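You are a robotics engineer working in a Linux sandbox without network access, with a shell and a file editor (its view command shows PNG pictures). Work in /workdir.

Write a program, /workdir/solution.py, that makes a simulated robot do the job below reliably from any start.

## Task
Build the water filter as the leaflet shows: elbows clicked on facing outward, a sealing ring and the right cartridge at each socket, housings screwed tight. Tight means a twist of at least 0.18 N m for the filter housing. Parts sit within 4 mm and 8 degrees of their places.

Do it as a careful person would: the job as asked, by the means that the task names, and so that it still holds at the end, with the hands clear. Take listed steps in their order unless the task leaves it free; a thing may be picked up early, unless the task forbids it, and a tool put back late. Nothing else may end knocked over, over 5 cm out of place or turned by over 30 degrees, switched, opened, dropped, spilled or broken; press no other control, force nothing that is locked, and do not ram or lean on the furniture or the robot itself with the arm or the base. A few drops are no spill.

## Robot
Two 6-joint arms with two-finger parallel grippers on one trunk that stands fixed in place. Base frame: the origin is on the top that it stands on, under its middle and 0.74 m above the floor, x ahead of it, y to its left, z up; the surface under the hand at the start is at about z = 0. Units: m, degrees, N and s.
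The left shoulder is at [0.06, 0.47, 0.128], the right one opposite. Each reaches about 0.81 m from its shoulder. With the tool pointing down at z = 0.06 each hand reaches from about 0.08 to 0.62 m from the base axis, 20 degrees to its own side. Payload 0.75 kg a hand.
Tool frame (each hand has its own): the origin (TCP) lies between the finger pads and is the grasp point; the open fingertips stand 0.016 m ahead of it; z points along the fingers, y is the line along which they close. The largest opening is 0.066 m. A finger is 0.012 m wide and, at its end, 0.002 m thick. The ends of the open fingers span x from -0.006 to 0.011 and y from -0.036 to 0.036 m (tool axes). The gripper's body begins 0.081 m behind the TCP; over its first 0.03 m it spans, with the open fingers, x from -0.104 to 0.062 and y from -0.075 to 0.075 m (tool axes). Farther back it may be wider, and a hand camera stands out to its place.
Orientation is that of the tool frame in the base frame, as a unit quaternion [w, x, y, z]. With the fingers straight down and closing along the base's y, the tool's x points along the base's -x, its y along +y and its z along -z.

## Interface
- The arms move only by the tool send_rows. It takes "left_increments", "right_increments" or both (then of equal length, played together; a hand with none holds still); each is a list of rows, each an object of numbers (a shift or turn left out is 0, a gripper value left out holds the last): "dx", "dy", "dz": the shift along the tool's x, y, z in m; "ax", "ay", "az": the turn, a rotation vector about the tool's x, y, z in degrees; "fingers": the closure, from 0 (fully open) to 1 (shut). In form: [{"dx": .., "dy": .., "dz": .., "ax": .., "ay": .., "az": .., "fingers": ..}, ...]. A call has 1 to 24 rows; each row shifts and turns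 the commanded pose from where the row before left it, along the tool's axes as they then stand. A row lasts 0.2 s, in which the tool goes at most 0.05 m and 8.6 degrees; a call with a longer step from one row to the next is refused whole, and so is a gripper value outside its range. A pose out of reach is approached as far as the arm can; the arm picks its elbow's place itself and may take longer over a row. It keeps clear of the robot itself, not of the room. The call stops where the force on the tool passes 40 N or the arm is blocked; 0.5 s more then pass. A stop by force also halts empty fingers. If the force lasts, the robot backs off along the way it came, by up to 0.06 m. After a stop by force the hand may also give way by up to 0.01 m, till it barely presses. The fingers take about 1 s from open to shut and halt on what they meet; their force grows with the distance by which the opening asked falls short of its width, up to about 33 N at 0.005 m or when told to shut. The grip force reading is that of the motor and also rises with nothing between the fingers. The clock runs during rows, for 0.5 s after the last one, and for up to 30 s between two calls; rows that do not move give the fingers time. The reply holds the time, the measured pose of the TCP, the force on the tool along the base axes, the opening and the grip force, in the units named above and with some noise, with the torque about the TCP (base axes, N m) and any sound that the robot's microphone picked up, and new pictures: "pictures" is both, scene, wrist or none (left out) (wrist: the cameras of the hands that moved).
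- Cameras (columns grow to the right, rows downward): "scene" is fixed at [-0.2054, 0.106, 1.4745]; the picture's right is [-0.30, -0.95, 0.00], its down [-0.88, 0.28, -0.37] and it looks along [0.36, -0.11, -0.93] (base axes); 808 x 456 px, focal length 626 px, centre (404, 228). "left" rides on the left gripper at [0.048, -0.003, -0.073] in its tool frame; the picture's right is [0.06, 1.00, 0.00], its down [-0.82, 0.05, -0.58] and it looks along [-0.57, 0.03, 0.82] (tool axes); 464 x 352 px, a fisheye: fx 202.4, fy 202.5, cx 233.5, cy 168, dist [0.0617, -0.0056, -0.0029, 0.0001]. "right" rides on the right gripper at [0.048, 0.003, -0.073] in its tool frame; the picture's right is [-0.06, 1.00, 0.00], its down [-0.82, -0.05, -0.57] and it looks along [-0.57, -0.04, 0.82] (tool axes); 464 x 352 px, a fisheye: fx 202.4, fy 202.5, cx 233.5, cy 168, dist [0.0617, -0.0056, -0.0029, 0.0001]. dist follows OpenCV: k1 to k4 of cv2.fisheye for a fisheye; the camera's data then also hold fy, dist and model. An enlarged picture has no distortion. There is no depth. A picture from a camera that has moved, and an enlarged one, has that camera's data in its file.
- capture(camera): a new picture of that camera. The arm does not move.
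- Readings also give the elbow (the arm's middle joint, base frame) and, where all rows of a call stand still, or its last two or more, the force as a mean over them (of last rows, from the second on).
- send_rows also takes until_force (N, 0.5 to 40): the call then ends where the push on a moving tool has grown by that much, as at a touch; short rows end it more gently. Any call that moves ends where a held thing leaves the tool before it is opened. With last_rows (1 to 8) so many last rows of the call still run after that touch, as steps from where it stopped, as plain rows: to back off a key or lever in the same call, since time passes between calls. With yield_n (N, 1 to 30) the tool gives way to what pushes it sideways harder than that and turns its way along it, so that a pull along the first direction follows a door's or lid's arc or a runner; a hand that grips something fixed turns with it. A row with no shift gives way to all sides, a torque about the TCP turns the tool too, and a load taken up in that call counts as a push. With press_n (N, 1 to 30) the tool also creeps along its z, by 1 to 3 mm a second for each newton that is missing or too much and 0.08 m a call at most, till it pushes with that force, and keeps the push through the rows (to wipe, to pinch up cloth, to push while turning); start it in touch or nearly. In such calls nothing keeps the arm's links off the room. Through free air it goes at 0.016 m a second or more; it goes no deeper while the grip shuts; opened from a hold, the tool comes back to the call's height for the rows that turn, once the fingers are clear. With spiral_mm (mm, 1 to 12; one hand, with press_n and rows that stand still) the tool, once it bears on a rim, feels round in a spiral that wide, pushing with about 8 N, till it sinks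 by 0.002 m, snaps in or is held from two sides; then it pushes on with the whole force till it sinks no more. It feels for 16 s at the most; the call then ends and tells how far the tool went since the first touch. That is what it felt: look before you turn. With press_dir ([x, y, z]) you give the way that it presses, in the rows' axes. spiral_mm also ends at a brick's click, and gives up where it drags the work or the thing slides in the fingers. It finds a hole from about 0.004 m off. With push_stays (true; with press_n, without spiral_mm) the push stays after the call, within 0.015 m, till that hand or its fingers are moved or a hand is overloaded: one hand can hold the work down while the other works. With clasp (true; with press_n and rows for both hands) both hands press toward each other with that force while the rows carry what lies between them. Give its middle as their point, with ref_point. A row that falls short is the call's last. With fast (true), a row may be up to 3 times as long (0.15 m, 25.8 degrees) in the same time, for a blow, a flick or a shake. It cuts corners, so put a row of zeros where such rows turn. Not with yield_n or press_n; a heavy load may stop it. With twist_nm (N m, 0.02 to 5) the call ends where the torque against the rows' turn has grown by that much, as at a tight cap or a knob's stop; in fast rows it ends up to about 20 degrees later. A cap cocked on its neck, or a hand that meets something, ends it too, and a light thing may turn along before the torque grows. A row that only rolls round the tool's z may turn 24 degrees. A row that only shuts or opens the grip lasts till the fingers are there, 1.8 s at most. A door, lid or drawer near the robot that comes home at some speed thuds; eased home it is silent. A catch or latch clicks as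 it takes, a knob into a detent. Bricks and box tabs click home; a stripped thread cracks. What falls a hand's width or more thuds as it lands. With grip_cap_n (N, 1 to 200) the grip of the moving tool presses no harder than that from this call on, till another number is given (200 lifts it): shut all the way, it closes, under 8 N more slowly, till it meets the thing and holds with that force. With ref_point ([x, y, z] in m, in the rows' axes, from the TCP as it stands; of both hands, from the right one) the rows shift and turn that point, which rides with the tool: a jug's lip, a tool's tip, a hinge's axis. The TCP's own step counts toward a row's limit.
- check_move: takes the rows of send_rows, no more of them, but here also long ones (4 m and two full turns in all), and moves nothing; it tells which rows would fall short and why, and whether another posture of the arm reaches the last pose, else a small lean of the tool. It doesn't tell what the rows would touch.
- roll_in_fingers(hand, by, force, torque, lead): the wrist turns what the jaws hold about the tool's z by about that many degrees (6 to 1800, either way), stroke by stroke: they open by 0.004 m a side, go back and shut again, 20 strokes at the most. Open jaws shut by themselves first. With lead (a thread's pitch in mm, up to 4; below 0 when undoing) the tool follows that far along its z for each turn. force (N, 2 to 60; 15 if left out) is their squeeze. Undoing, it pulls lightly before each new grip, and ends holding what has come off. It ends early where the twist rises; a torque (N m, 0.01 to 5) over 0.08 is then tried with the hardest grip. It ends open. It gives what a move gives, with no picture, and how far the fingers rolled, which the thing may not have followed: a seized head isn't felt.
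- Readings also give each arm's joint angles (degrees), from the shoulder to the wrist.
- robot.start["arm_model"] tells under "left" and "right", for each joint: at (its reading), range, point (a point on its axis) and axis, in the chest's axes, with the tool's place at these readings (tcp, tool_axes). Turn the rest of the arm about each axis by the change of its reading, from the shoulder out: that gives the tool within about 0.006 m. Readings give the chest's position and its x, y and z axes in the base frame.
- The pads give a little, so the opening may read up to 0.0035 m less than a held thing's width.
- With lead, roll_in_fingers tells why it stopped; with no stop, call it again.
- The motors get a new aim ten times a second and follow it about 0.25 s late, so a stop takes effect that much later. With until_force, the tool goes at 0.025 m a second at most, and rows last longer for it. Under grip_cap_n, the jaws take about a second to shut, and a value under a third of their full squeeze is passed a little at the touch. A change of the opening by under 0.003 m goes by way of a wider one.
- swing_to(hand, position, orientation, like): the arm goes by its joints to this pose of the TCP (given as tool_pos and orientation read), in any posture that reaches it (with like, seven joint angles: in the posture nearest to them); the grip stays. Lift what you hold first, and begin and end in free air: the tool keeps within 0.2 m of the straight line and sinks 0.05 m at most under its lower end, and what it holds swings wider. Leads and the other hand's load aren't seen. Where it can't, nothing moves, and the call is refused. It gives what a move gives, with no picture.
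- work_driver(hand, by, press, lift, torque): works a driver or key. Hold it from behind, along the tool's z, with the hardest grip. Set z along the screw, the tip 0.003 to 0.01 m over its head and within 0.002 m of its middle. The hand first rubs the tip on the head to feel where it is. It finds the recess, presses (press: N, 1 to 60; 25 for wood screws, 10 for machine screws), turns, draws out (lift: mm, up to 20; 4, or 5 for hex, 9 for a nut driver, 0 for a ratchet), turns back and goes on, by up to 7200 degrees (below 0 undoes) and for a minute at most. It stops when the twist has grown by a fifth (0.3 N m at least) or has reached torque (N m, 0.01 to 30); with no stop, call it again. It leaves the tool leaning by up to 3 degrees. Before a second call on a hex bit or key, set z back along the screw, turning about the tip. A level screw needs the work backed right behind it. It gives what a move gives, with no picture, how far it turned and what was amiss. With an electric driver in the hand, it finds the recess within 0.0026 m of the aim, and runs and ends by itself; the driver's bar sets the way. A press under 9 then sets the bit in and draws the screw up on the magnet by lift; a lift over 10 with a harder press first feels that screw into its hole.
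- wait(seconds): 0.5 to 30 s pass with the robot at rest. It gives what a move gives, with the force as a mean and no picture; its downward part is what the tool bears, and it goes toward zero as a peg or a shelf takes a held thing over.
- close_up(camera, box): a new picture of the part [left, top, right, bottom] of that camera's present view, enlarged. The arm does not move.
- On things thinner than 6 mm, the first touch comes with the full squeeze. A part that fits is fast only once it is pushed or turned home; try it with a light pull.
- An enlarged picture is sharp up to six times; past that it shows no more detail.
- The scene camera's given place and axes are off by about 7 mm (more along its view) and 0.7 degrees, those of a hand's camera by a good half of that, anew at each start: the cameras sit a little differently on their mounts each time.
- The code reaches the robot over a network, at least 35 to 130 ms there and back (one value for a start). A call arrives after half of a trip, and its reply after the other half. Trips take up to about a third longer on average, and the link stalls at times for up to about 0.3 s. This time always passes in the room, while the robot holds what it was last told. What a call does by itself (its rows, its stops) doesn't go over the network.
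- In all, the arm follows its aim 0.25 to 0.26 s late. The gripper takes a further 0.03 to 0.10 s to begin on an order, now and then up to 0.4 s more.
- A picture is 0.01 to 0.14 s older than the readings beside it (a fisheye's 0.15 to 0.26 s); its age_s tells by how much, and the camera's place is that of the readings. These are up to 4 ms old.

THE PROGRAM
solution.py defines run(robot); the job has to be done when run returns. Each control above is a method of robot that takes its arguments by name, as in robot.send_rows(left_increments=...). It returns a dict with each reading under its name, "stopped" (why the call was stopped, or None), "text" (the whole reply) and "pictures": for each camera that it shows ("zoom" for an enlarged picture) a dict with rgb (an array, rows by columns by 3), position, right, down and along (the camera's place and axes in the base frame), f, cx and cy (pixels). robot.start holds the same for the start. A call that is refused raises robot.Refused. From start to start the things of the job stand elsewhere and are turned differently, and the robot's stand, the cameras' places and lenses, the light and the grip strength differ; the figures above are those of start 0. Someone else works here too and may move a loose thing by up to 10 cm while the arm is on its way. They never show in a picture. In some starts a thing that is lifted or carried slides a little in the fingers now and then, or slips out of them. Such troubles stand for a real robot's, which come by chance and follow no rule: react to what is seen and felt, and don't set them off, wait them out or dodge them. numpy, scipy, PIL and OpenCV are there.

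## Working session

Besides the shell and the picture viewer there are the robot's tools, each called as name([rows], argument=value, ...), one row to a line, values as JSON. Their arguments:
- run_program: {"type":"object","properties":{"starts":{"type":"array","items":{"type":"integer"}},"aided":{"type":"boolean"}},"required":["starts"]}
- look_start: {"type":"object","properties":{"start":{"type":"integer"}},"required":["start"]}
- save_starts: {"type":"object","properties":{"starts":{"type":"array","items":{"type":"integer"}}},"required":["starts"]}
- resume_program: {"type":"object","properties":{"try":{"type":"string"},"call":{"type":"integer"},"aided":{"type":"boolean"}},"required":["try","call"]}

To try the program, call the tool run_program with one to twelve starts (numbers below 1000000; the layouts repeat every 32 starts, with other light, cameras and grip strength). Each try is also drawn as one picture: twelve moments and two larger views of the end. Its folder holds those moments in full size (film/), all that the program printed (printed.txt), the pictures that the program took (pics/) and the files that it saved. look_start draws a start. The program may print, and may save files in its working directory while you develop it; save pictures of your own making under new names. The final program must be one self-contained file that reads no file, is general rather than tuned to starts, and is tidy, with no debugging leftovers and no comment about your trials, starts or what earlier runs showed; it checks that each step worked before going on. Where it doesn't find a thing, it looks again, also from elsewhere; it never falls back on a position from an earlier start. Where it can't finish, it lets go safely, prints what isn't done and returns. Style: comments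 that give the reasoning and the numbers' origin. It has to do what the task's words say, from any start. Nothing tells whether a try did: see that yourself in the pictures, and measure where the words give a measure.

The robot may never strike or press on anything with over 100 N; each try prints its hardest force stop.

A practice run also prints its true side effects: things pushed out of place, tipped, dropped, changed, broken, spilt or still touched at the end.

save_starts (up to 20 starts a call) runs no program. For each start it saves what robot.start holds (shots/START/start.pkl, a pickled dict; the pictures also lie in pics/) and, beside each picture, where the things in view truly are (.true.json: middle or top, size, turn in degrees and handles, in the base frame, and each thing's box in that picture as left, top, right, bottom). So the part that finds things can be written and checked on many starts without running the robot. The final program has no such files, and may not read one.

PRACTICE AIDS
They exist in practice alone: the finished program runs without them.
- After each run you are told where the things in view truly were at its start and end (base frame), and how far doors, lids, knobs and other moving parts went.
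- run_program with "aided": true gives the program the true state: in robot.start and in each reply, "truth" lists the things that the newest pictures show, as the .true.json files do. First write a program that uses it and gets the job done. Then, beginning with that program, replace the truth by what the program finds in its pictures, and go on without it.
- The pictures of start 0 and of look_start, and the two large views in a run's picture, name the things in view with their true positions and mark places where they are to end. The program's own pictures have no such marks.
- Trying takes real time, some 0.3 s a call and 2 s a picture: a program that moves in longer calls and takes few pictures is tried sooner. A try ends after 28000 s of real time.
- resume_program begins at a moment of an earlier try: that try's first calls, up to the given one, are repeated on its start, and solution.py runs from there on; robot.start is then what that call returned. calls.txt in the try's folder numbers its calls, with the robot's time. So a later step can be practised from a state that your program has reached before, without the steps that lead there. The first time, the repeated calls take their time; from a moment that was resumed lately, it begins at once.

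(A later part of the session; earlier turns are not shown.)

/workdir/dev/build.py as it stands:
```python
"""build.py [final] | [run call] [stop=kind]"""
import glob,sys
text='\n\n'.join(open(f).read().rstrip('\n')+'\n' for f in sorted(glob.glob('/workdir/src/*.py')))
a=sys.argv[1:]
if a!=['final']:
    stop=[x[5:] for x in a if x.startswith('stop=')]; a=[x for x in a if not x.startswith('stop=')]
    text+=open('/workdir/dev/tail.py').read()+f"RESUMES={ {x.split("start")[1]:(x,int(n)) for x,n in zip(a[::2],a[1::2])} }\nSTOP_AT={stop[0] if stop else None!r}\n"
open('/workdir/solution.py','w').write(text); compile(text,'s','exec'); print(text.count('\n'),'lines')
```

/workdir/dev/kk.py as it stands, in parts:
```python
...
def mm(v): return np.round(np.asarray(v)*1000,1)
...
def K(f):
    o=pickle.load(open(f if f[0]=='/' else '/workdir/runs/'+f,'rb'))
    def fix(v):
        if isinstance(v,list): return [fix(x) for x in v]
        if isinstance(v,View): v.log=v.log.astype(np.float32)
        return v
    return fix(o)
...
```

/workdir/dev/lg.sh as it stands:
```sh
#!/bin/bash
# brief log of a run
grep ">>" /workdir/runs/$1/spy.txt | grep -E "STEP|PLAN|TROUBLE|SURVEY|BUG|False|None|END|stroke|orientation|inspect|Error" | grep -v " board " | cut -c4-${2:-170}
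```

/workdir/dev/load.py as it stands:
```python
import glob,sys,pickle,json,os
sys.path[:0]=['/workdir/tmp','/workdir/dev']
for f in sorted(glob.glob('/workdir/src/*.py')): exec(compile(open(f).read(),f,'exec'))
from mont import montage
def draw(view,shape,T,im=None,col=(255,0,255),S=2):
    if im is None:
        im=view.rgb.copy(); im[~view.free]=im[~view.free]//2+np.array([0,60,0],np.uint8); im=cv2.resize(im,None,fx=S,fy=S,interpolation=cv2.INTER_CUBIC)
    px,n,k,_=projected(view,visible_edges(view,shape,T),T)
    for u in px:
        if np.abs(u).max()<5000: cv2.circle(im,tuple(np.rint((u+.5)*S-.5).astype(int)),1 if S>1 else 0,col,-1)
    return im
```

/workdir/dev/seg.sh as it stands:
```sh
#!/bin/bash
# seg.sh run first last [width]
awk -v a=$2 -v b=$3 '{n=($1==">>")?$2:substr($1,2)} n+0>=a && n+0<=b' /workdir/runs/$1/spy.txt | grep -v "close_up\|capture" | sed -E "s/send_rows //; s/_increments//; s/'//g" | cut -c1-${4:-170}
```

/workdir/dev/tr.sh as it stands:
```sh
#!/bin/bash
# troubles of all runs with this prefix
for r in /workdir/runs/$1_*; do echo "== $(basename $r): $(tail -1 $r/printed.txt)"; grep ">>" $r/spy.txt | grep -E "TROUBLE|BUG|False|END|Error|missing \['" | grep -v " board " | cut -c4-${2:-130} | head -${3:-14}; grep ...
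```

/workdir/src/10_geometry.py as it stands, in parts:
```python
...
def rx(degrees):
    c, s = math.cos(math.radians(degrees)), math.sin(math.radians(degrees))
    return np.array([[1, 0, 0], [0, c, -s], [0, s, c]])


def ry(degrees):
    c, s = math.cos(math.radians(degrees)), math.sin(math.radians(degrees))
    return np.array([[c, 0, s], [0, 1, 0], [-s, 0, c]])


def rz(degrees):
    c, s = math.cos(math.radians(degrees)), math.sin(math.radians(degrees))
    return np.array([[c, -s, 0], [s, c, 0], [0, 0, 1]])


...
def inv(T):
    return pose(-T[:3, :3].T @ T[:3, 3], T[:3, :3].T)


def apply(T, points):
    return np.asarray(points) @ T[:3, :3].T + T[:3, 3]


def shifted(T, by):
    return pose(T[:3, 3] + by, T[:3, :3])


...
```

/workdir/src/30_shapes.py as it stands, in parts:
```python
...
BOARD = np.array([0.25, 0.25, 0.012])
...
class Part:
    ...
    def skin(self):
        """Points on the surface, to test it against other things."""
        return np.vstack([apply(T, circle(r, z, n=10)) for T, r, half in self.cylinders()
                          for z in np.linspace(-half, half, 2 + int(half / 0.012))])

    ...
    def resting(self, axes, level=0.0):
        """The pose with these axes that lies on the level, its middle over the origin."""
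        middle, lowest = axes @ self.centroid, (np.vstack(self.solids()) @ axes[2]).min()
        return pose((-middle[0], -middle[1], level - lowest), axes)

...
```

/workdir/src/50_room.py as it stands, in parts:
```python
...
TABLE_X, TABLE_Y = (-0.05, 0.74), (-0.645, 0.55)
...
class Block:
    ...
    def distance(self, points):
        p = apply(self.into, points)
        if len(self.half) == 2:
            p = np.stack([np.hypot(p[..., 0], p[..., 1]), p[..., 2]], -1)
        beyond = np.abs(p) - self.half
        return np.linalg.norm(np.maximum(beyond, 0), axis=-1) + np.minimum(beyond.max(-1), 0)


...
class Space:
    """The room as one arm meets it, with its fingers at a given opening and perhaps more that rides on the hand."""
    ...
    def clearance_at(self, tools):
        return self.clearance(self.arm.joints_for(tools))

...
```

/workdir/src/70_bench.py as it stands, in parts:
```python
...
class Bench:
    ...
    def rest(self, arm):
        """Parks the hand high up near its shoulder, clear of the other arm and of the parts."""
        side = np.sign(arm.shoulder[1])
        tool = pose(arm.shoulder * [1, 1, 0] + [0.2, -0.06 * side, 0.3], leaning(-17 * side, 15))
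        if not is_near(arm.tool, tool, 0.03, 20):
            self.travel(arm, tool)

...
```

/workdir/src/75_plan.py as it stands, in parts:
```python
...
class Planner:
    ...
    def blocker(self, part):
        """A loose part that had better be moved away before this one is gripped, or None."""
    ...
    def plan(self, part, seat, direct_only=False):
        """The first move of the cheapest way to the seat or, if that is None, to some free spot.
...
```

```bash
cd /workdir/dev; cat > mc.py <<'E'
from kk import *
import time
rnd=np.random.default_rng(int(sys.argv[1])); kinds=sys.argv[3].split(',')
runs=[r for r in sorted(glob.glob('/workdir/runs/03[0-9]_*')) if glob.glob(r+'/ck_[78][0-9].pkl')]
for n in range(int(sys.argv[2])):
    r=runs[rnd.integers(len(runs))]; j=K(glob.glob(r+'/ck_[78][0-9].pkl')[0]); b=j.bench; P=j.hands.planner
    steps=j.steps(); k=rnd.choice([i for i,s in enumerate(steps) if s[0][0].kind in kinds])
    for parts,seat in steps[:k]:
        p=next(p for p in parts if p.seat is None); p.seat=seat
    parts,seat=steps[k]; part=rnd.choice([p for p in parts if p.seat is None]); m0=part.middle
    blocks=b.blocks([part])
    for _ in range(1000):
        tipped={'elbow':[rx(0),rx(0),rx(90),rx(270),ry(46)],'ring':[rx(0)]}.get(part.kind,[rx(0),ry(90)]); A=rz(rnd.uniform(0,360))@tipped[rnd.integers(len(tipped))]
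        if part.kind=='elbow' and abs(A[2,1])>.9: A=A@rz(-6*np.sign(A[2,1]))
        xy=m0*[1,1,0]+rz(rnd.uniform(0,360))@[rnd.uniform(.04,.1),0,0]
        on=[np.abs(apply(inv(bd.pose),xy)[:2]).max()<.12 for bd in b.boards]
        T=shifted(part.resting(A,BOARD[2]*any(on)),xy); sk=apply(T,part.skin())+.003*Z
        if min(bl.distance(sk).min() for bl in blocks)>.002 and TABLE_Y[0]+.01<sk[:,1].min() and sk[:,1].max()<TABLE_Y[1]: break
    part.pose=T; t=time.time(); o=f'{r[-12:]} {part.name} {mm(part.middle).round()} tilt {part.tilt:.0f}: '
    for _ in range(4):
        q=P.blocker(part)
        if q is None: break
        m=P.plan(q,None); o+=f'[{q.kind} {m.cost:.1f}] '
        if m.arm is None: break
        q.pose=m.stage
    for _ in range(4):
        m=P.plan(part,seat)
        if m.arm is None: o+='NONE'; pickle.dump((j,part,seat),open(f'/workdir/tmp/none_{sys.argv[1]}_{n}.pkl','wb')); o+=f' #{n}'; break
        sp=Space(m.arm,b.blocks([part]),part.opening); o+=f'{m.cost:.1f}(gap {mm(sp.clearance_at((m.rest@m.grip)[None])[0])}) '
        if m.stage is None: break
        part.pose=m.stage
    print(o,f'{time.time()-t:.0f}s',flush=True)
E
(nice python3 mc.py 1 70 elbow > /workdir/tmp/mc1.txt 2>&1; nice python3 mc.py 2 90 ring,cartridge,housing > /workdir/tmp/mc2.txt 2>&1) &
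sleep 45; cat /workdir/tmp/mc1.txt; python3 build.py
```

```text
/035_start34 green elbow [ 300. -407.   29.] tilt 0: 2.5(gap 10.8)  1s
s/030_start4 green elbow [ 117. -300.    9.] tilt 90: 10.5(gap 3.2) 6.7(gap 2.5) 2.1(gap 14.0)  13s
s/030_start4 blue elbow [ 154. -188.   16.] tilt 46: 2.8(gap 13.2)  1s
/035_start40 blue elbow [ 284. -218.   29.] tilt 0: 2.1(gap 14.0)  1s
/038_start42 blue elbow [ 272. -232.   21.] tilt 90: 7.2(gap 3.5) 2.2(gap 17.9)  4s
s/033_start4 green elbow [ 248. -353.   21.] tilt 90: 8.4(gap 4.6) 5.5(gap 2.5)  10s
s/030_start4 blue elbow [ 209. -340.   17.] tilt 0: 2.6(gap 5.2)  0s
/038_start41 green elbow [ 265. -347.   21.] tilt 90: 5.7(gap 2.1)  3s
/035_start40 blue elbow [ 195. -296.    9.] tilt 90: 9.1(gap 2.7) 5.8(gap 1.5)  9s
2836 lines
```

run_program(starts=[45,46,48,49,51,52,58,59])

```text
start 45: the program ran to its end; ended at 1317 s after 770 calls; force stops 0; side effects: none; picture: runs/039_start45/film.png
truly, at the start (base frame, m): filter base middle [0.239, -0.055, 0.027], turned 163.0 degrees; sealing ring middle [0.28, 0.303, 0.023], turned 79.0 degrees; sediment cartridge middle [0.428, 0.197, 0.065], turned 108.0 degrees; sealing ring middle [0.265, 0.222, 0.023], turned 79.0 degrees; carbon cartridge middle [0.396, 0.123, 0.065], turned -116.0 degrees; sealing ring middle [0.249, 0.142, 0.023], turned 79.0 degrees; membrane cartridge middle [0.388, 0.415, 0.053], turned -170.0 degrees; filter housing middle [0.443, -0.223, 0.075], turned 7.0 degrees; filter housing middle [0.361, -0.307, 0.075], turned 86.0 degrees; filter housing middle [0.369, -0.54, 0.028], turned 177.0 degrees; blue elbow middle [0.337, -0.23, 0.028], turned -74.0 degrees; green elbow middle [0.266, -0.356, 0.028], turned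 -172.0 degrees; ribbed board middle [0.334, 0.209, 0.014], turned -101.0 degrees; peg board middle [0.356, -0.34, 0.012], turned -88.0 degrees; leaflet middle [0.614, -0.091, 0.133], turned -86.0 degrees
truly, at the end (base frame, m): filter base middle [0.237, -0.057, 0.027], turned 163.0 degrees; sealing ring middle [0.231, -0.075, 0.033], turned 16.0 degrees; sediment cartridge middle [0.312, -0.102, 0.083], turned 120.0 degrees; sealing ring middle [0.312, -0.102, 0.033], turned -73.0 degrees; carbon cartridge middle [0.231, -0.076, 0.083], turned -43.0 degrees; sealing ring middle [0.149, -0.051, 0.033], turned 44.0 degrees; membrane cartridge middle [0.149, -0.05, 0.083], turned -97.0 degrees; filter housing middle [0.313, -0.101, 0.097], turned -107.0 degrees; filter housing middle [0.231, -0.076, 0.097], turned 138.0 degrees; filter housing middle [0.149, -0.051, 0.097], turned 15.0 degrees; blue elbow middle [0.36, -0.047, 0.046], turned 163.0 degrees; green elbow middle [0.14, 0.021, 0.046], turned 162.0 degrees; peg board middle [0.356, -0.34, 0.012], turned -88.0 degrees; ribbed board middle [0.334, 0.209, 0.014], turned -101.0 degrees; folded t-shirt middle [0.326, 0.7, 0.03], turned -89.0 degrees; folded t-shirt middle [0.334, 0.703, 0.01], turned -91.0 degrees
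The filter is built.

start 46: the program ran to its end; ended at 1445 s after 841 calls; force stops 0; side effects: none; picture: runs/039_start46/film.png
truly, at the start (base frame, m): filter base middle [0.17, -0.04, 0.027], turned 74.0 degrees; sealing ring middle [0.266, 0.336, 0.023], turned 94.0 degrees; sediment cartridge middle [0.34, 0.261, 0.065], turned 47.0 degrees; sealing ring middle [0.271, 0.255, 0.023], turned 94.0 degrees; carbon cartridge middle [0.432, 0.066, 0.015], turned 10.0 degrees; sealing ring middle [0.277, 0.173, 0.023], turned 94.0 degrees; membrane cartridge middle [0.356, 0.371, 0.065], turned 48.0 degrees; filter housing middle [0.546, -0.338, 0.027], turned 95.0 degrees; filter housing middle [0.397, -0.37, 0.075], turned 94.0 degrees; filter housing middle [0.369, -0.458, 0.075], turned 12.0 degrees; blue elbow middle [0.315, -0.318, 0.028], turned -104.0 degrees; green elbow middle [0.256, -0.38, 0.028], turned 15.0 degrees; ribbed board middle [0.341, 0.259, 0.014], turned -86.0 degrees; leaflet middle [0.605, 0.047, 0.133], turned -85.0 degrees; peg board middle [0.357, -0.374, 0.012], turned -86.0 degrees
truly, at the end (base frame, m): filter base middle [0.17, -0.041, 0.027], turned 75.0 degrees; sealing ring middle [0.151, -0.036, 0.033], turned 59.0 degrees; sediment cartridge middle [0.129, -0.119, 0.083], turned 1.0 degrees; sealing ring middle [0.128, -0.119, 0.033], turned -86.0 degrees; carbon cartridge middle [0.15, -0.036, 0.083], turned -93.0 degrees; sealing ring middle [0.172, 0.048, 0.033], turned 93.0 degrees; membrane cartridge middle [0.173, 0.048, 0.083], turned 76.0 degrees; filter housing middle [0.128, -0.119, 0.097], turned 174.0 degrees; filter housing middle [0.15, -0.036, 0.097], turned -19.0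 degrees; filter housing middle [0.172, 0.047, 0.097], turned 51.0 degrees; blue elbow middle [0.184, -0.164, 0.046], turned 75.0 degrees; green elbow middle [0.244, 0.059, 0.046], turned 75.0 degrees; peg board middle [0.357, -0.374, 0.012], turned -86.0 degrees; ribbed board middle [0.341, 0.259, 0.014], turned -86.0 degrees; folded t-shirt middle [0.326, 0.7, 0.03], turned -89.0 degrees; red t-shirt middle [0.114, 0.692, 0.02], its own corners (two of the hem, then the upper outer ends) [[0.07, 0.713, 0.001], [0.102, 0.709, 0.002], [0.052, 0.722, 0.003], [0.145, 0.638, 0.001]], the middle of its top edge [0.122, 0.761, 0.002], 28% lying open
Setback: the carbon cartridge has slipped out of the fingers.
The filter is built.

start 48: the program ran to its end; ended at 1679 s after 1002 calls; force stops 0; side effects: none; picture: runs/039_start48/film.png
truly, at the start (base frame, m): filter base middle [0.349, -0.066, 0.027], turned -161.0 degrees; sealing ring middle [0.273, 0.357, 0.023], turned 91.0 degrees; sediment cartridge middle [0.386, 0.278, 0.065], turned 91.0 degrees; sealing ring middle [0.276, 0.275, 0.023], turned 91.0 degrees; carbon cartridge middle [0.41, 0.137, 0.053], turned -22.0 degrees; sealing ring middle [0.278, 0.193, 0.023], turned 91.0 degrees; membrane cartridge middle [0.534, 0.396, 0.015], turned -85.0 degrees; filter housing middle [0.349, -0.239, 0.075], turned -100.0 degrees; filter housing middle [0.473, -0.343, 0.075], turned 6.0 degrees; filter housing middle [0.375, -0.548, 0.028], turned 16.0 degrees; blue elbow middle [0.246, -0.302, 0.028], turned -166.0 degrees; green elbow middle [0.256, -0.431, 0.028], turned -171.0 degrees; ribbed board middle [0.346, 0.277, 0.014], turned -89.0 degrees; peg board middle [0.356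, -0.337, 0.012], turned -90.0 degrees; leaflet middle [0.629, -0.051, 0.133], turned -89.0 degrees
truly, at the end (base frame, m): filter base middle [0.339, -0.072, 0.027], turned -160.0 degrees; sealing ring middle [0.347, -0.092, 0.033], turned -70.0 degrees; sediment cartridge middle [0.427, -0.061, 0.083], turned 170.0 degrees; carbon cartridge middle [0.346, -0.091, 0.083], turned -61.0 degrees; sealing ring middle [0.266, -0.12, 0.033], turned 157.0 degrees; membrane cartridge middle [0.266, -0.12, 0.083], turned -8.0 degrees; filter housing middle [0.346, -0.091, 0.097], turned 154.0 degrees; filter housing middle [0.427, -0.061, 0.097], turned 18.0 degrees; filter housing middle [0.266, -0.12, 0.097], turned 142.0 degrees; blue elbow middle [0.432, 0.011, 0.046], turned -160.0 degrees; green elbow middle [0.215, -0.069, 0.046], turned -160.0 degrees; peg board middle [0.356, -0.337, 0.012], turned -90.0 degrees; ribbed board middle [0.345, 0.277, 0.014], turned -88.0 degrees; folded t-shirt middle [0.325, 0.7, 0.03], turned -89.0 degrees; red t-shirt middle [0.114, 0.692, 0.02], its own corners (two of the hem, then the upper outer ends) [[0.07, 0.713, 0.001], [0.101, 0.709, 0.002], [0.052, 0.722, 0.003], [0.144, 0.638, 0.001]], the middle of its top edge [0.121, 0.761, 0.002], 28% lying open; folded t-shirt middle [0.333, 0.703, 0.01], turned -91.0 degrees
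Setback: the housing does not get tight.
The filter is built.

start 49: the program ran to its end; ended at 1230 s after 742 calls; force stops 0; side effects: none; picture: runs/039_start49/film.png
truly, at the start (base frame, m): filter base middle [0.276, -0.077, 0.027], turned -179.0 degrees; sealing ring middle [0.245, 0.312, 0.023], turned 91.0 degrees; sediment cartridge middle [0.307, 0.252, 0.065], turned -99.0 degrees; sealing ring middle [0.246, 0.23, 0.023], turned 91.0 degrees; carbon cartridge middle [0.425, 0.117, 0.065], turned 4.0 degrees; sealing ring middle [0.248, 0.148, 0.023], turned 91.0 degrees; membrane cartridge middle [0.425, 0.316, 0.065], turned -100.0 degrees; filter housing middle [0.451, -0.263, 0.075], turned -74.0 degrees; filter housing middle [0.53, -0.416, 0.028], turned -102.0 degrees; filter housing middle [0.366, -0.504, 0.063], turned 107.0 degrees; blue elbow middle [0.329, -0.24, 0.028], turned 69.0 degrees; green elbow middle [0.33, -0.326, 0.028], turned -19.0 degrees; ribbed board middle [0.316, 0.231, 0.014], turned -89.0 degrees; peg board middle [0.349, -0.34, 0.012], turned -99.0 degrees; leaflet middle [0.627, -0.018, 0.133], turned -91.0 degrees
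truly, at the end (base frame, m): filter base middle [0.275, -0.079, 0.027], turned -179.0 degrees; sealing ring middle [0.361, -0.098, 0.033], turned 121.0 degrees; sediment cartridge middle [0.362, -0.099, 0.083], turned -158.0 degrees; sealing ring middle [0.19, -0.1, 0.033], turned -104.0 degrees; carbon cartridge middle [0.276, -0.1, 0.083], turned 64.0 degrees; sealing ring middle [0.276, -0.099, 0.033], turned 104.0 degrees; membrane cartridge middle [0.19, -0.101, 0.083], turned -115.0 degrees; filter housing middle [0.362, -0.099, 0.097], turned 161.0 degrees; filter housing middle [0.19, -0.1, 0.097], turned -130.0 degrees; filter housing middle [0.276, -0.099, 0.097], turned 146.0 degrees; blue elbow middle [0.39, -0.032, 0.046], turned -179.0 degrees; green elbow middle [0.16, -0.035, 0.046], turned -179.0 degrees; peg board middle [0.349, -0.34, 0.012], turned -99.0 degrees; ribbed board middle [0.316, 0.231, 0.014], turned -89.0 degrees; folded t-shirt middle [0.326, 0.7, 0.03], turned -89.0 degrees; folded t-shirt middle [0.334, 0.703, 0.01], turned -91.0 degrees
The filter is built.

start 51: the program ran to its end; ended at 1536 s after 881 calls; force stops 0; side effects: none; picture: runs/039_start51/film.png
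truly, at the start (base frame, m): filter base middle [0.244, -0.057, 0.027], turned 169.0 degrees; sealing ring middle [0.286, 0.402, 0.023], turned 63.0 degrees; sediment cartridge middle [0.382, 0.266, 0.065], turned -179.0 degrees; sealing ring middle [0.248, 0.329, 0.023], turned 63.0 degrees; carbon cartridge middle [0.432, 0.107, 0.015], turned -117.0 degrees; sealing ring middle [0.211, 0.256, 0.023], turned 63.0 degrees; membrane cartridge middle [0.463, 0.342, 0.065], turned 107.0 degrees; filter housing middle [0.529, -0.32, 0.028], turned -95.0 degrees; filter housing middle [0.404, -0.391, 0.075], turned 65.0 degrees; filter housing middle [0.386, -0.508, 0.063], turned -137.0 degrees; blue elbow middle [0.293, -0.217, 0.028], turned 97.0 degrees; green elbow middle [0.227, -0.372, 0.028], turned 24.0 degrees; peg board middle [0.336, -0.318, 0.012], turned -93.0 degrees; ribbed board middle [0.311, 0.297, 0.014], turned -117.0 degrees; leaflet middle [0.61, 0.057, 0.133], turned -89.0 degrees
truly, at the end (base frame, m): filter base middle [0.243, -0.058, 0.027], turned 168.0 degrees; sealing ring middle [0.155, -0.059, 0.033], turned -132.0 degrees; sediment cartridge middle [0.323, -0.096, 0.083], turned -146.0 degrees; sealing ring middle [0.323, -0.095, 0.033], turned -56.0 degrees; carbon cartridge middle [0.239, -0.077, 0.083], turned -26.0 degrees; sealing ring middle [0.24, -0.078, 0.033], turned 79.0 degrees; membrane cartridge middle [0.154, -0.059, 0.083], turned -84.0 degrees; filter housing middle [0.155, -0.06, 0.097], turned -130.0 degrees; filter housing middle [0.239, -0.077, 0.097], turned -102.0 degrees; filter housing middle [0.323, -0.095, 0.097], turned -65.0 degrees; blue elbow middle [0.365, -0.037, 0.046], turned 166.0 degrees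; green elbow middle [0.14, 0.011, 0.046], turned 168.0 degrees; ribbed board middle [0.311, 0.297, 0.014], turned -117.0 degrees; peg board middle [0.336, -0.318, 0.012], turned -93.0 degrees; folded t-shirt middle [0.325, 0.7, 0.03], turned -89.0 degrees; folded t-shirt middle [0.333, 0.703, 0.01], turned -91.0 degrees
Setback: the green elbow did not click.
The filter is built.

start 52: the program ran to its end; ended at 1424 s after 831 calls; force stops 0; side effects: none; picture: runs/039_start52/film.png
truly, at the start (base frame, m): filter base middle [0.304, -0.005, 0.027], turned -25.0 degrees; sealing ring middle [0.286, 0.335, 0.023], turned 90.0 degrees; sediment cartridge middle [0.428, 0.25, 0.065], turned 109.0 degrees; sealing ring middle [0.286, 0.253, 0.023], turned 90.0 degrees; carbon cartridge middle [0.459, 0.164, 0.065], turned 162.0 degrees; sealing ring middle [0.286, 0.171, 0.023], turned 90.0 degrees; membrane cartridge middle [0.362, 0.412, 0.053], turned -113.0 degrees; filter housing middle [0.401, -0.242, 0.075], turned 24.0 degrees; filter housing middle [0.527, -0.301, 0.027], turned -88.0 degrees; filter housing middle [0.374, -0.54, 0.028], turned -3.0 degrees; blue elbow middle [0.254, -0.189, 0.009], turned -125.0 degrees; green elbow middle [0.241, -0.333, 0.028], turned 109.0 degrees; ribbed board middle [0.356, 0.253, 0.014], turned -90.0 degrees; leaflet middle [0.611, -0.01, 0.133], turned -91.0 degrees; peg board middle [0.336, -0.341, 0.012], turned -90.0 degrees
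truly, at the end (base frame, m): filter base middle [0.303, -0.01, 0.027], turned -28.0 degrees; sealing ring middle [0.312, 0.007, 0.033], turned 167.0 degrees; sediment cartridge middle [0.236, 0.048, 0.083], turned -133.0 degrees; sealing ring middle [0.388, -0.032, 0.033], turned -43.0 degrees; carbon cartridge middle [0.312, 0.008, 0.083], turned -93.0 degrees; sealing ring middle [0.236, 0.048, 0.033], turned 77.0 degrees; membrane cartridge middle [0.388, -0.033, 0.083], turned -53.0 degrees; filter housing middle [0.388, -0.033, 0.097], turned -9.0 degrees; filter housing middle [0.312, 0.008, 0.097], turned 55.0 degrees; filter housing middle [0.236, 0.049, 0.097], turned -151.0 degrees; blue elbow middle [0.18, 0.005, 0.046], turned -33.0 degrees; green elbow middle [0.382, -0.105, 0.046], turned -29.0 degrees; peg board middle [0.336, -0.341, 0.012], turned -90.0 degrees; ribbed board middle [0.356, 0.253, 0.014], turned -90.0 degrees; folded t-shirt middle [0.326, 0.7, 0.03], turned -89.0 degrees; folded t-shirt middle [0.334, 0.703, 0.01], turned -91.0 degrees
The filter is built.

start 58: the program ran to its end; ended at 1466 s after 846 calls; force stops 0; side effects: none; picture: runs/039_start58/film.png
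truly, at the start (base frame, m): filter base middle [0.275, -0.04, 0.027], turned 17.0 degrees; sealing ring middle [0.294, 0.369, 0.023], turned 66.0 degrees; sediment cartridge middle [0.395, 0.238, 0.065], turned -104.0 degrees; sealing ring middle [0.261, 0.295, 0.023], turned 66.0 degrees; carbon cartridge middle [0.468, 0.12, 0.015], turned 65.0 degrees; sealing ring middle [0.228, 0.22, 0.023], turned 66.0 degrees; membrane cartridge middle [0.404, 0.352, 0.065], turned -138.0 degrees; filter housing middle [0.392, -0.242, 0.075], turned 90.0 degrees; filter housing middle [0.405, -0.408, 0.075], turned 148.0 degrees; filter housing middle [0.418, -0.502, 0.063], turned -95.0 degrees; blue elbow middle [0.319, -0.23, 0.028], turned 36.0 degrees; green elbow middle [0.242, -0.345, 0.028], turned 94.0 degrees; ribbed board middle [0.325, 0.266, 0.014], turned -114.0 degrees; peg board middle [0.352, -0.329, 0.012], turned -90.0 degrees; leaflet middle [0.616, -0.063, 0.133], turned -94.0 degrees
truly, at the end (base frame, m): filter base middle [0.261, -0.042, 0.027], turned 16.0 degrees; sealing ring middle [0.255, -0.022, 0.033], turned -37.0 degrees; sediment cartridge middle [0.172, -0.045, 0.083], turned -27.0 degrees; sealing ring middle [0.172, -0.044, 0.033], turned 68.0 degrees; carbon cartridge middle [0.255, -0.022, 0.083], turned -171.0 degrees; sealing ring middle [0.338, 0.002, 0.033], turned 23.0 degrees; membrane cartridge middle [0.338, 0.0, 0.083], turned 165.0 degrees; filter housing middle [0.338, 0.001, 0.097], turned 116.0 degrees; filter housing middle [0.255, -0.022, 0.097], turned 128.0 degrees; filter housing middle [0.172, -0.045, 0.097], turned -55.0 degrees; blue elbow middle [0.162, -0.117, 0.046], turned 16.0 degrees; green elbow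 middle [0.384, -0.055, 0.046], turned 15.0 degrees; peg board middle [0.352, -0.329, 0.012], turned -90.0 degrees; ribbed board middle [0.325, 0.266, 0.014], turned -114.0 degrees; folded t-shirt middle [0.325, 0.7, 0.03], turned -89.0 degrees; folded t-shirt middle [0.333, 0.703, 0.01], turned -91.0 degrees
Setback: the housing does not get tight.
The filter is built.

start 59: the program ran to its end; ended at 1864 s after 1073 calls; force stops 0; side effects: none; picture: runs/039_start59/film.png
truly, at the start (base frame, m): filter base middle [0.239, -0.022, 0.027], turned -163.0 degrees; sealing ring middle [0.265, 0.304, 0.023], turned 90.0 degrees; sediment cartridge middle [0.533, 0.213, 0.015], turned -95.0 degrees; sealing ring middle [0.265, 0.222, 0.023], turned 90.0 degrees; carbon cartridge middle [0.403, 0.134, 0.065], turned 70.0 degrees; sealing ring middle [0.264, 0.14, 0.023], turned 90.0 degrees; membrane cartridge middle [0.47, 0.411, 0.015], turned 167.0 degrees; filter housing middle [0.421, -0.257, 0.075], turned 129.0 degrees; filter housing middle [0.313, -0.348, 0.075], turned 168.0 degrees; filter housing middle [0.307, -0.524, 0.027], turned 179.0 degrees; blue elbow middle [0.276, -0.197, 0.016], turned 43.0 degrees; green elbow middle [0.238, -0.383, 0.028], turned 83.0 degrees; ribbed board middle [0.335, 0.222, 0.014], turned -90.0 degrees; peg board middle [0.312, -0.332, 0.012], turned -95.0 degrees; leaflet middle [0.58, -0.072, 0.133], turned -91.0 degrees
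truly, at the end (base frame, m): filter base middle [0.24, -0.028, 0.027], turned -164.0 degrees; sealing ring middle [0.246, -0.047, 0.033], turned 121.0 degrees; sediment cartridge middle [0.329, -0.024, 0.083], turned -10.0 degrees; sealing ring middle [0.328, -0.023, 0.033], turned 1.0 degrees; carbon cartridge middle [0.246, -0.047, 0.083], turned 7.0 degrees; sealing ring middle [0.163, -0.072, 0.033], turned -75.0 degrees; membrane cartridge middle [0.163, -0.071, 0.083], turned 94.0 degrees; filter housing middle [0.328, -0.024, 0.097], turned 110.0 degrees; filter housing middle [0.246, -0.048, 0.097], turned 90.0 degrees; filter housing middle [0.163, -0.071, 0.097], turned -70.0 degrees; blue elbow middle [0.338, 0.048, 0.046], turned -163.0 degrees; green elbow middle [0.117, -0.016, 0.046], turned -165.0 degrees; peg board middle [0.312, -0.332, 0.012], turned -95.0 degrees; ribbed board middle [0.334, 0.222, 0.014], turned -90.0 degrees; folded t-shirt middle [0.325, 0.7, 0.03], turned -89.0 degrees; red t-shirt middle [0.114, 0.692, 0.02], its own corners (two of the hem, then the upper outer ends) [[0.07, 0.713, 0.001], [0.101, 0.709, 0.002], [0.052, 0.722, 0.003], [0.144, 0.638, 0.001]], the middle of its top edge [0.121, 0.761, 0.002], 28% lying open
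Setback: the filter housing does not sit right.
Setback: no filter housing was found.
The filter is built.
```

```bash
cd /workdir/dev; ./tr.sh 039; wc -l ../tmp/mc?.txt; grep -h "NONE\|\[[a-z]\|gap -\|Error" ../tmp/mc?.txt
```

```text
== 039_start45: The filter is built.
770 END t=1316.9 real=1562 cpu=144
0
#114 snap  #156 snap 
== 039_start46: The filter is built.
342 held False sup 0.44 n54 x8 tool-in-part [0. 0. 0.] [0. 0. 0.] w 0.0101 
343 TROUBLE the carbon cartridge has slipped out of the fingers
841 END t=1445.4 real=1730 cpu=171
0
#117 snap #166 snap 
== 039_start48: The filter is built.
612 TROUBLE the housing does not get tight
1002 END t=1678.6 real=2039 cpu=165
0
#118 snap #165 snap 
== 039_start49: The filter is built.
742 END t=1230.0 real=1556 cpu=139
0
#119 snap #160 snap 
== 039_start51: The filter is built.
173 TROUBLE the green elbow did not click
881 END t=1535.7 real=1865 cpu=177
0
#125 snap #272 snap 
== 039_start52: The filter is built.
831 END t=1423.5 real=1780 cpu=164
0
#113 snap #162 snap 
== 039_start58: The filter is built.
763 TROUBLE the housing does not get tight
846 END t=1466.1 real=1869 cpu=143
0
#112 snap #159 snap 
== 039_start59: The filter is built.
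583 see False sup 0.12 n7 [0. 0. 0.]mm [0. 0. 0.]deg
586 see False sup 0.52 n68 [0. 0. 0.]mm [0. 0. 0.]deg
590 see False sup 0.50 n83 [0. 0. 0.]mm [0. 0. 0.]deg
590 SEATED filter housing False
590 TROUBLE the filter housing does not sit right
699 SURVEY 54s missing ['filter housing'] leaflet True [True, True] base [243.7 -26.5] -165.1
764 held False sup 0.48 n48 x8 tool-in-part [0. 0. 0.] [0. 0. 0.] w 0.0487 foot [ 4.3 -0.7 12.9]mm [ 0.1 -0.1 -0.7]deg
775 held False sup 0.50 n35 x8 tool-in-part [0. 0. 0.] [0. 0. 0.] w 0.0486 foot [ 0.6  0.6 11.7]mm [ 0.3 -0.4  0.3]deg
778 held False sup 0.55 n21 x8 tool-in-part [0. 0. 0.] [0. 0. 0.] w 0.0482 foot [ -3.3 -18.1 -29.8]mm [-3.7 -1.   0.9]deg
859 TROUBLE no filter housing was found
1073 END t=1864.4 real=2232 cpu=246
0
#115 snap #157 snap 
   70 ../tmp/mc1.txt
   90 ../tmp/mc2.txt
  160 total
/035_start34 green elbow [ 186. -369.    9.] tilt 90: 12.3(gap -0.3) 6.7(gap 2.5) 2.1(gap 14.0)  13s
s/033_start4 green elbow [ 181. -401.   17.] tilt 0: NONE #31 0s
/038_start41 blue elbow [ 351. -354.   21.] tilt 90: [elbow 5.4] 5.3(gap 3.3)  9s
/038_start45 blue elbow [ 372. -250.   21.] tilt 90: [housing 5.0] 11.1(gap 0.6) 6.7(gap 2.6)  12s
s/030_start4 green elbow [ 153. -382.   17.] tilt 0: NONE #68 0s
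```

```bash
cd /workdir/dev; ./lg.sh 039_start48 | sed -n '/STEP filter/,$p' | head -12;  ./seg.sh 039_start48 528 613 190 | grep -v "grip_cap" | cut -c1-170 | sed -E 's/; the commanded.*//' | head -120
```

```text
428 STEP filter housing t=619.9 real=775 cpu=103
428 PLAN filter housing [ 482.  -343.3   75.1] tilt 1 cost 1.8 right lean 19 grip 20 [  1.3   0.  115.3]  1s
431 PLAN filter housing [ 479.  -344.7   74.9] tilt 1 cost 1.8 right lean 19 grip 20 [  1.3   0.  115.3]  1s
473 stroke right 9 lean 7
612 TROUBLE the housing does not get tight
653 SURVEY 8s missing [] leaflet True [True, True] base [348.9 -66.3] -159.6
653 STEP filter housing t=1037.4 real=1310 cpu=122
653 stroke right 11 lean 7
732 STEP filter housing t=1185.7 real=1478 cpu=124
732 PLAN filter housing [ 356.2 -239.9   74.4] tilt 1 cost 1.6 right lean 9 grip 10 [  2.2   0.  115. ]  1s
777 stroke right 19 lean 0
852 STEP filter housing t=1394.0 real=1729 cpu=134
#528 t=801.9 {right: 24, twist_nm: 0.15} [0.4406, -0.0662, 0.1514] F[-5.1, -9.8, 3.9] M[0.13, 0.12, 0.05] w=0.0547 
#529 t=803.7 {right: 6, twist_nm: 0.15} [0.4405, -0.0664, 0.1514] F[-8.5, -13.6, 1.4] M[0.33, 0.01, 0.09] w=0.0547 
>> 529 twist 0.06 z 151.1 F [ -8.5 -13.6   1.4]
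#531 t=808.2 {right: 14} [0.4349, -0.0574, 0.1504] F[-4.5, -4.8, -1.3] M[0.04, -0.13, -0.04] w=0.0663 
#532 t=809.5 {right: 4} [0.4349, -0.0601, 0.1561] F[1.1, 0.8, -1.6] M[0.05, -0.03, -0.01] w=0.0663 
#533 t=810.5 {right: 2} [0.4366, -0.0585, 0.149] F[-4.3, -3.9, -2.7] M[0.09, -0.08, -0.02] w=0.0663 
#534 t=811.6 {right: 2} [0.436, -0.0597, 0.1564] F[-0.2, 0.5, 0.4] M[0.01, 0.02, -0.02] w=0.0663 
#535 t=812.6 {right: 2} [0.437, -0.0596, 0.152] F[4.5, 4.1, 0.4] M[-0.1, 0.07, 0.0] w=0.0663 
#537 t=822.1 {right: 24, twist_nm: 0.15} [0.4427, -0.0691, 0.1495] F[-3.6, -9.0, 2.2] M[0.37, -0.23, 0.08] w=0.053 
#538 t=823.9 {right: 6, twist_nm: 0.15} [0.4428, -0.0701, 0.1492] F[-3.4, -9.8, 3.3] M[0.51, 0.14, 0.12] w=0.053 
>> 538 twist 0.08 z 148.9 F [-3.4 -9.8  3.3]
#540 t=828.4 {right: 14} [0.4354, -0.0593, 0.1471] F[-3.9, -4.6, -1.5] M[0.02, -0.15, -0.07] w=0.0662 
#541 t=829.8 {right: 4} [0.4354, -0.0596, 0.1534] F[2.1, 0.9, -2.8] M[0.08, -0.11, -0.03] w=0.0662 
#542 t=830.7 {right: 2} [0.4359, -0.059, 0.1545] F[5.9, 4.9, 1.9] M[-0.07, 0.06, 0.06] w=0.0662 
#543 t=831.7 {right: 2} [0.4349, -0.0612, 0.1496] F[-3.2, -3.5, -0.4] M[0.06, -0.1, 0.01] w=0.0662 
#544 t=832.6 {right: 2} [0.4374, -0.0583, 0.1572] F[1.0, 1.2, 2.0] M[-0.06, 0.06, -0.01] w=0.0662 
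#545 t=833.8 {right: 3} [0.4367, -0.0595, 0.1497] F[1.8, 1.5, 1.1] M[0.03, -0.08, 0.02] w=0.0662 
#546 t=834.8 {right: 2} [0.4364, -0.0598, 0.1496] F[4.3, 3.0, 0.2] M[-0.02, -0.09, -0.01] w=0.0662 
#548 t=844.2 {right: 24, twist_nm: 0.15} [0.4437, -0.0701, 0.148] F[-2.0, -8.7, 4.8] M[0.03, -0.11, 0.05] w=0.0544 
#549 t=846.0 {right: 6, twist_nm: 0.15} [0.4432, -0.0716, 0.1476] F[-2.1, -9.5, 5.6] M[0.18, 0.03, 0.06] w=0.0544 
>> 549 twist 0.04 z 147.3 F [-2.1 -9.5  5.6]
#551 t=850.5 {right: 14} [0.4347, -0.0597, 0.1468] F[-3.1, -5.2, -2.5] M[0.0, -0.11, -0.04] w=0.0661 
#552 t=851.8 {right: 4} [0.4352, -0.0577, 0.1534] F[-3.8, -5.5, -3.2] M[0.09, -0.1, -0.06] w=0.0661 
#553 t=852.8 {right: 2} [0.4353, -0.0579, 0.1504] F[6.8, 6.6, 0.8] M[-0.06, 0.07, 0.03] w=0.0661 
#554 t=853.8 {right: 2} [0.4347, -0.0593, 0.1514] F[6.7, 6.4, 1.3] M[-0.04, 0.1, 0.02] w=0.0661 
#555 t=854.7 {right: 2} [0.4347, -0.0593, 0.1517] F[5.6, 5.4, 0.6] M[-0.11, 0.05, 0.0] w=0.0661 
#556 t=855.7 {right: 2} [0.4362, -0.0595, 0.149] F[-5.4, -5.6, -2.2] M[0.1, -0.02, -0.01] w=0.0661 
#557 t=856.6 {right: 2} [0.4362, -0.0604, 0.1508] F[6.5, 5.9, 1.0] M[-0.09, 0.02, 0.01] w=0.0661 
#559 t=866.9 {right: 24, twist_nm: 0.15} [0.4434, -0.0702, 0.1496] F[-4.9, -11.2, 0.1] M[0.4, -0.16, 0.09] w=0.0532 
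#560 t=868.6 {right: 6, twist_nm: 0.15} [0.4432, -0.0713, 0.1492] F[-5.0, -11.2, 0.2] M[0.28, 0.12, 0.05] w=0.0532 
>> 560 twist 0.03 z 148.9 F [ -5.  -11.2   0.2]
#562 t=873.1 {right: 14} [0.4348, -0.0589, 0.1507] F[-1.0, -4.7, -1.8] M[-0.03, -0.08, -0.04] w=0.0658 
#563 t=874.3 {right: 3} [0.4353, -0.0583, 0.1515] F[1.4, 0.4, 0.6] M[-0.1, 0.09, 0.04] w=0.0658 
#564 t=875.2 {right: 2} [0.4354, -0.058, 0.1517] F[7.1, 6.1, 0.4] M[-0.06, 0.11, 0.03] w=0.0658 
#565 t=876.2 {right: 2} [0.4351, -0.0584, 0.1519] F[8.1, 7.4, 1.5] M[-0.09, 0.05, 0.06] w=0.0658 
#566 t=877.1 {right: 2} [0.4347, -0.0601, 0.1497] F[-0.1, -1.0, 0.8] M[0.03, -0.15, 0.05] w=0.0658 
#567 t=878.1 {right: 2} [0.435, -0.0591, 0.1487] F[2.9, 2.2, 1.4] M[-0.13, 0.02, -0.01] w=0.0658 
#568 t=879.0 {right: 2} [0.4347, -0.0601, 0.152] F[6.0, 6.5, 2.7] M[-0.03, 0.13, 0.01] w=0.0658 
#570 t=886.9 {right: 24, twist_nm: 0.15} [0.4434, -0.0697, 0.1506] F[-5.1, -11.2, 2.0] M[0.0, 0.06, 0.14] w=0.0528 
#571 t=888.6 {right: 6, twist_nm: 0.15} [0.4436, -0.0702, 0.1502] F[-0.9, -7.9, 3.6] M[0.06, 0.14, 0.09] w=0.0528 
>> 571 twist 0.09 z 149.9 F [-0.9 -7.9  3.6]
#573 t=893.1 {right: 14} [0.4348, -0.059, 0.1483] F[-2.6, -6.1, -1.1] M[0.01, -0.1, -0.05] w=0.0658 
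#574 t=894.5 {right: 4} [0.4354, -0.0569, 0.1527] F[-3.7, -5.8, -2.6] M[0.02, -0.12, -0.02] w=0.0658 
#575 t=895.5 {right: 2} [0.4345, -0.0595, 0.1505] F[7.3, 5.8, 0.7] M[-0.06, 0.13, 0.02] w=0.0658 
#576 t=896.4 {right: 2} [0.4341, -0.0604, 0.1518] F[-4.5, -4.7, -1.6] M[0.11, -0.07, 0.01] w=0.0658 
#577 t=897.4 {right: 2} [0.435, -0.0585, 0.1499] F[-2.3, -2.4, -1.0] M[0.01, -0.04, -0.01] w=0.0658 
#578 t=898.3 {right: 2} [0.4349, -0.0589, 0.1505] F[4.4, 5.4, 1.8] M[-0.05, 0.08, 0.03] w=0.0658 
#579 t=899.3 {right: 2} [0.437, -0.0609, 0.1503] F[-3.2, -3.7, -0.9] M[0.06, -0.07, 0.0] w=0.0658 
#581 t=907.7 {right: 24, twist_nm: 0.15} [0.4438, -0.0688, 0.1484] F[-0.1, -6.3, 9.1] M[0.17, 0.38, 0.11] w=0.0529 
#582 t=909.5 {right: 6, twist_nm: 0.15} [0.4438, -0.0694, 0.1479] F[-5.7, -12.7, 0.4] M[0.14, 0.19, 0.13] w=0.0529 
>> 582 twist 0.12 z 147.6 F [ -5.7 -12.7   0.4]
#584 t=914.0 {right: 14} [0.435, -0.0579, 0.1496] F[-3.5, -4.7, -2.5] M[0.07, -0.11, 0.02] w=0.066 
#585 t=915.3 {right: 4} [0.4347, -0.0587, 0.1522] F[-3.6, -4.0, -2.9] M[0.13, -0.05, 0.01] w=0.066 
#586 t=916.3 {right: 2} [0.4348, -0.0585, 0.153] F[4.9, 6.4, 0.9] M[-0.07, 0.04, -0.01] w=0.066 
#587 t=917.2 {right: 2} [0.4349, -0.0588, 0.1522] F[7.0, 5.9, 1.1] M[-0.12, 0.06, 0.02] w=0.066 
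#588 t=918.2 {right: 2} [0.4348, -0.0598, 0.1481] F[1.2, 0.7, 1.6] M[-0.05, 0.09, 0.02] w=0.066 
#589 t=919.1 {right: 2} [0.4351, -0.0604, 0.1481] F[-3.4, -2.7, -1.0] M[0.07, -0.03, 0.0] w=0.066 
#590 t=920.1 {right: 2} [0.4366, -0.0606, 0.1525] F[-4.9, -5.1, -2.0] M[0.06, -0.12, -0.03] w=0.066 
#592 t=924.0 {right: 24, twist_nm: 0.15} [0.4409, -0.0652, 0.1519] F[1.5, 0.4, 2.4] M[-0.27, 0.01, -0.02] w=0.0533 stopped in row 5 (right hand): the torque grew by the a
>> 592 twist -0.01 z 150.8 F [1.5 0.4 2.4]
#593 t=925.3 {right: 3} [0.4409, -0.0653, 0.1518] F[3.4, 3.6, -0.5] M[0.07, 0.25, 0.04] w=0.0533 
>> 593 twist 0.0 z 150.7 F [ 3.4  3.6 -0.5]
#594 t=926.4 {right: 3} [0.441, -0.0654, 0.1518] F[-1.2, -1.5, -7.5] M[0.0, -0.11, 0.08] w=0.0533 
>> 594 twist 0.09 z 150.8 F [-1.2 -1.5 -7.5]
#595 t=927.6 {right: 3} [0.4412, -0.0655, 0.1518] F[-0.9, -1.8, -6.0] M[0.03, -0.21, 0.03] w=0.0533 
>> 595 twist 0.05 z 150.8 F [-0.9 -1.8 -6. ]
#596 t=928.8 {right: 3} [0.4413, -0.0656, 0.1517] F[2.0, 1.5, -3.2] M[0.02, -0.13, 0.08] w=0.0533 
>> 596 twist 0.09 z 150.7 F [ 2.   1.5 -3.2]
#597 t=934.9 {right: 24, twist_nm: 0.15} [0.4441, -0.0707, 0.1505] F[-8.1, -12.4, 6.0] M[0.27, 0.21, 0.1] w=0.0533 
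>> 597 twist 0.08 z 150.2 F [ -8.1 -12.4   6. ]
#599 t=939.4 {right: 14} [0.4358, -0.0595, 0.15] F[-3.4, -4.6, -1.2] M[0.07, -0.08, -0.02] w=0.0659 
#600 t=940.6 {right: 3} [0.4359, -0.0593, 0.1526] F[-3.4, -4.9, -3.3] M[0.09, -0.02, 0.02] w=0.0659 
#601 t=941.5 {right: 2} [0.4356, -0.0607, 0.1514] F[-2.4, -3.4, -0.7] M[0.09, -0.04, 0.01] w=0.0659 
#603 t=951.1 {right: 24, twist_nm: 0.15} [0.4436, -0.0698, 0.1493] F[-5.9, -14.3, 0.6] M[0.12, -0.22, 0.08] w=0.0531 
#604 t=952.8 {right: 6, twist_nm: 0.15} [0.4434, -0.0701, 0.1494] F[-6.7, -14.7, 1.8] M[0.01, 0.06, 0.13] w=0.0531 
>> 604 twist 0.13 z 149.1 F [ -6.7 -14.7   1.8]
#606 t=957.3 {right: 14} [0.4357, -0.0599, 0.1503] F[-0.7, -5.9, -0.4] M[-0.02, -0.16, 0.02] w=0.0658 
#607 t=958.5 {right: 3} [0.4358, -0.0599, 0.1508] F[-1.8, -6.1, -4.4] M[0.14, -0.04, 0.05] w=0.0658 
#609 t=967.2 {right: 24, twist_nm: 0.15} [0.4337, -0.0574, 0.1496] F[-2.4, -8.8, -3.3] M[0.42, -0.32, 0.06] w=0.0531 
#610 t=968.9 {right: 6, twist_nm: 0.15} [0.4335, -0.058, 0.1495] F[-0.3, -9.0, 0.5] M[0.2, -0.05, 0.1] w=0.0531 
>> 610 twist 0.08 z 149.2 F [-0.3 -9.   0.5]
#612 t=973.5 {right: 14} [0.4303, -0.0556, 0.1507] F[-1.4, -1.2, -1.5] M[-0.02, 0.01, -0.01] w=0.0659 
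>> 612 TROUBLE the housing does not get tight
>> 612 RECOVER
```

```bash
cd /workdir/dev; ./seg.sh 039_start48 452 500 150 | grep -v "^#.*grip_cap.*w=0.06" | sed -E 's/; the commanded.*//' | grep -E ">>|twist_nm|press|grip_cap"; echo ...;  ./seg.sh 039_start48 500 732 170 | grep -E ">> .* (twist|see|base|SEATED)"
```

```text
>> 457 lower 13 (8) [-0. -1. 13.]mm [ 0.1 -0.1 -0.1]deg F [4.6 6.2 0.3]
>> 458 held True sup 0.76 n113 tool-in-part [-0.1  0.1  0.2] [ 0.1 -0.  -0. ] w 0.054 foot [-0.2 -1.  13.1]mm [ 0.1 -0.  -0.1]deg
>> 466 lower 1 (5) [-0.9  0.2  1. ]mm [-0.1  0.   0.3]deg F [-1.4 -0.8 -0.1]
>> 467 held True sup 0.71 n105 tool-in-part [-0.3 -0.1  0.2] [-0.1  0.3  0. ] w 0.054 foot [-0.7  0.2  1.1]mm [-0.  -0.3  0.3]deg
>> 468 lower 1 (1) [ 1.3 -1.2  1.2]mm [-0.1  0.1 -0.1]deg F [-3.1 -2.8 -2.6]
#469 t=678.7 {right: 5, press_n: 5} [0.4372, -0.0601, 0.1575] F[-2.7, -3.1, 10.4] M[-0.33, 0.13, 0.05] w=0.054 
>> 473 see True sup 0.80 n139 [ 0.5  0.4 -0.2]mm [-0.2  0.1  0. ]deg
>> 473 SEATED filter housing True
>> 473 SCREW
>> 473 stroke right 9 lean 7
>> 476 see True sup 0.81 n126 [-0.   0.8 -0.1]mm [ 0.   0.1 -0. ]deg
>> 479 see True sup 0.77 n125 [ 0.  -0.9 -0.5]mm [-0.2  0.1  0. ]deg
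#487 t=701.8 {right: 2, grip_cap_n: 200} [0.4366, -0.0598, 0.1588] F[-2.1, -1.2, 3.1] M[-0.06, 0.06, -0.01] w=0.0534 
#488 t=709.1 {right: 24, twist_nm: 0.15} [0.4369, -0.0612, 0.1574] F[-4.2, -5.8, 1.1] M[-0.17, -0.03, 0.05] w=0.0534 
#489 t=710.9 {right: 6, twist_nm: 0.15} [0.437, -0.0612, 0.1572] F[0.3, 0.5, 5.5] M[-0.38, -0.01, 0.03] w=0.0533 
>> 489 twist 0.06 z 156.9 F [0.3 0.5 5.5]
#494 t=719.8 {right: 2, grip_cap_n: 200} [0.4371, -0.0608, 0.1561] F[7.0, 5.7, 1.0] M[-0.13, 0.25, 0.0] w=0.0544 
#495 t=726.3 {right: 24, twist_nm: 0.15} [0.4378, -0.0639, 0.1546] F[-5.3, -7.6, 0.1] M[-0.25, -0.09, 0.04] w=0.0544 
#496 t=728.1 {right: 6, twist_nm: 0.15} [0.4378, -0.0639, 0.1545] F[-5.4, -7.6, -0.1] M[-0.2, 0.06, 0.04] w=0.0544 
>> 496 twist 0.06 z 154.2 F [-5.4 -7.6 -0.1]
...
>> 504 twist 0.07 z 150.9 F [-2.6 -7.5  0.4]
>> 511 twist 0.06 z 152.9 F [-3.4 -7.8  3.5]
>> 518 twist 0.08 z 152.3 F [ -6.6 -12.2  -0.6]
>> 529 twist 0.06 z 151.1 F [ -8.5 -13.6   1.4]
>> 538 twist 0.08 z 148.9 F [-3.4 -9.8  3.3]
>> 549 twist 0.04 z 147.3 F [-2.1 -9.5  5.6]
>> 560 twist 0.03 z 148.9 F [ -5.  -11.2   0.2]
>> 571 twist 0.09 z 149.9 F [-0.9 -7.9  3.6]
>> 582 twist 0.12 z 147.6 F [ -5.7 -12.7   0.4]
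>> 592 twist -0.01 z 150.8 F [1.5 0.4 2.4]
>> 593 twist 0.0 z 150.7 F [ 3.4  3.6 -0.5]
>> 594 twist 0.09 z 150.8 F [-1.2 -1.5 -7.5]
>> 595 twist 0.05 z 150.8 F [-0.9 -1.8 -6. ]
>> 596 twist 0.09 z 150.7 F [ 2.   1.5 -3.2]
>> 597 twist 0.08 z 150.2 F [ -8.1 -12.4   6. ]
>> 604 twist 0.13 z 149.1 F [ -6.7 -14.7   1.8]
>> 610 twist 0.08 z 149.2 F [-0.3 -9.   0.5]
>> 653 SURVEY 8s missing [] leaflet True [True, True] base [348.9 -66.3] -159.6
>> 656 see True sup 0.72 n111 [-2.5 -1.5 -5.5]mm [-1.1 -0.1 -0. ]deg
>> 661 see True sup 0.72 n116 [ 0.2 -0.   1.7]mm [-0.   0.2 -0. ]deg
>> 670 twist 0.03 z 152.2 F [ 2.1  3.  11.9]
>> 681 twist 0.07 z 149.6 F [-2.2 -2.   5.7]
>> 692 twist 0.01 z 149.8 F [-3.2 -4.3  3.8]
>> 699 twist 0.08 z 148.9 F [-2.5 -4.   1.5]
>> 710 twist -0.04 z 150.6 F [-4.8 -6.8  0.1]
>> 720 twist -0.28 z 149.1 F [-0.6  0.  -0.9]
>> 721 twist -0.13 z 149.1 F [-1.9 -2.  -0.3]
>> 722 twist 0.14 z 149.1 F [-1.2 -1.7 -0.6]
>> 723 twist 0.35 z 149.1 F [-0.9 -1.8 -0.3]
>> 724 twist 0.25 z 149.1 F [-4.  -3.9 -0.6]
>> 725 twist 0.33 z 149.1 F [ 0.1 -1.8 -0.1]
>> 726 twist 0.36 z 149.2 F [-1.9 -1.8 -0.8]
>> 727 twist 0.42 z 149.1 F [-4.7 -5.9 -0.5]
>> 731 base sup 0.97 n60 [ 1.1 -2.8 -0.1]mm [-0.2 -0.1 -0.2]deg local [ 1.8 -1.2 -0.1]mm [-0.2 -0.1  0.1]deg
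>> 732 see True sup 0.73 n112 [-3.4 -2.5 -0.3]mm [-0.3  0.2 -0. ]deg
>> 732 SEATED filter housing True
```

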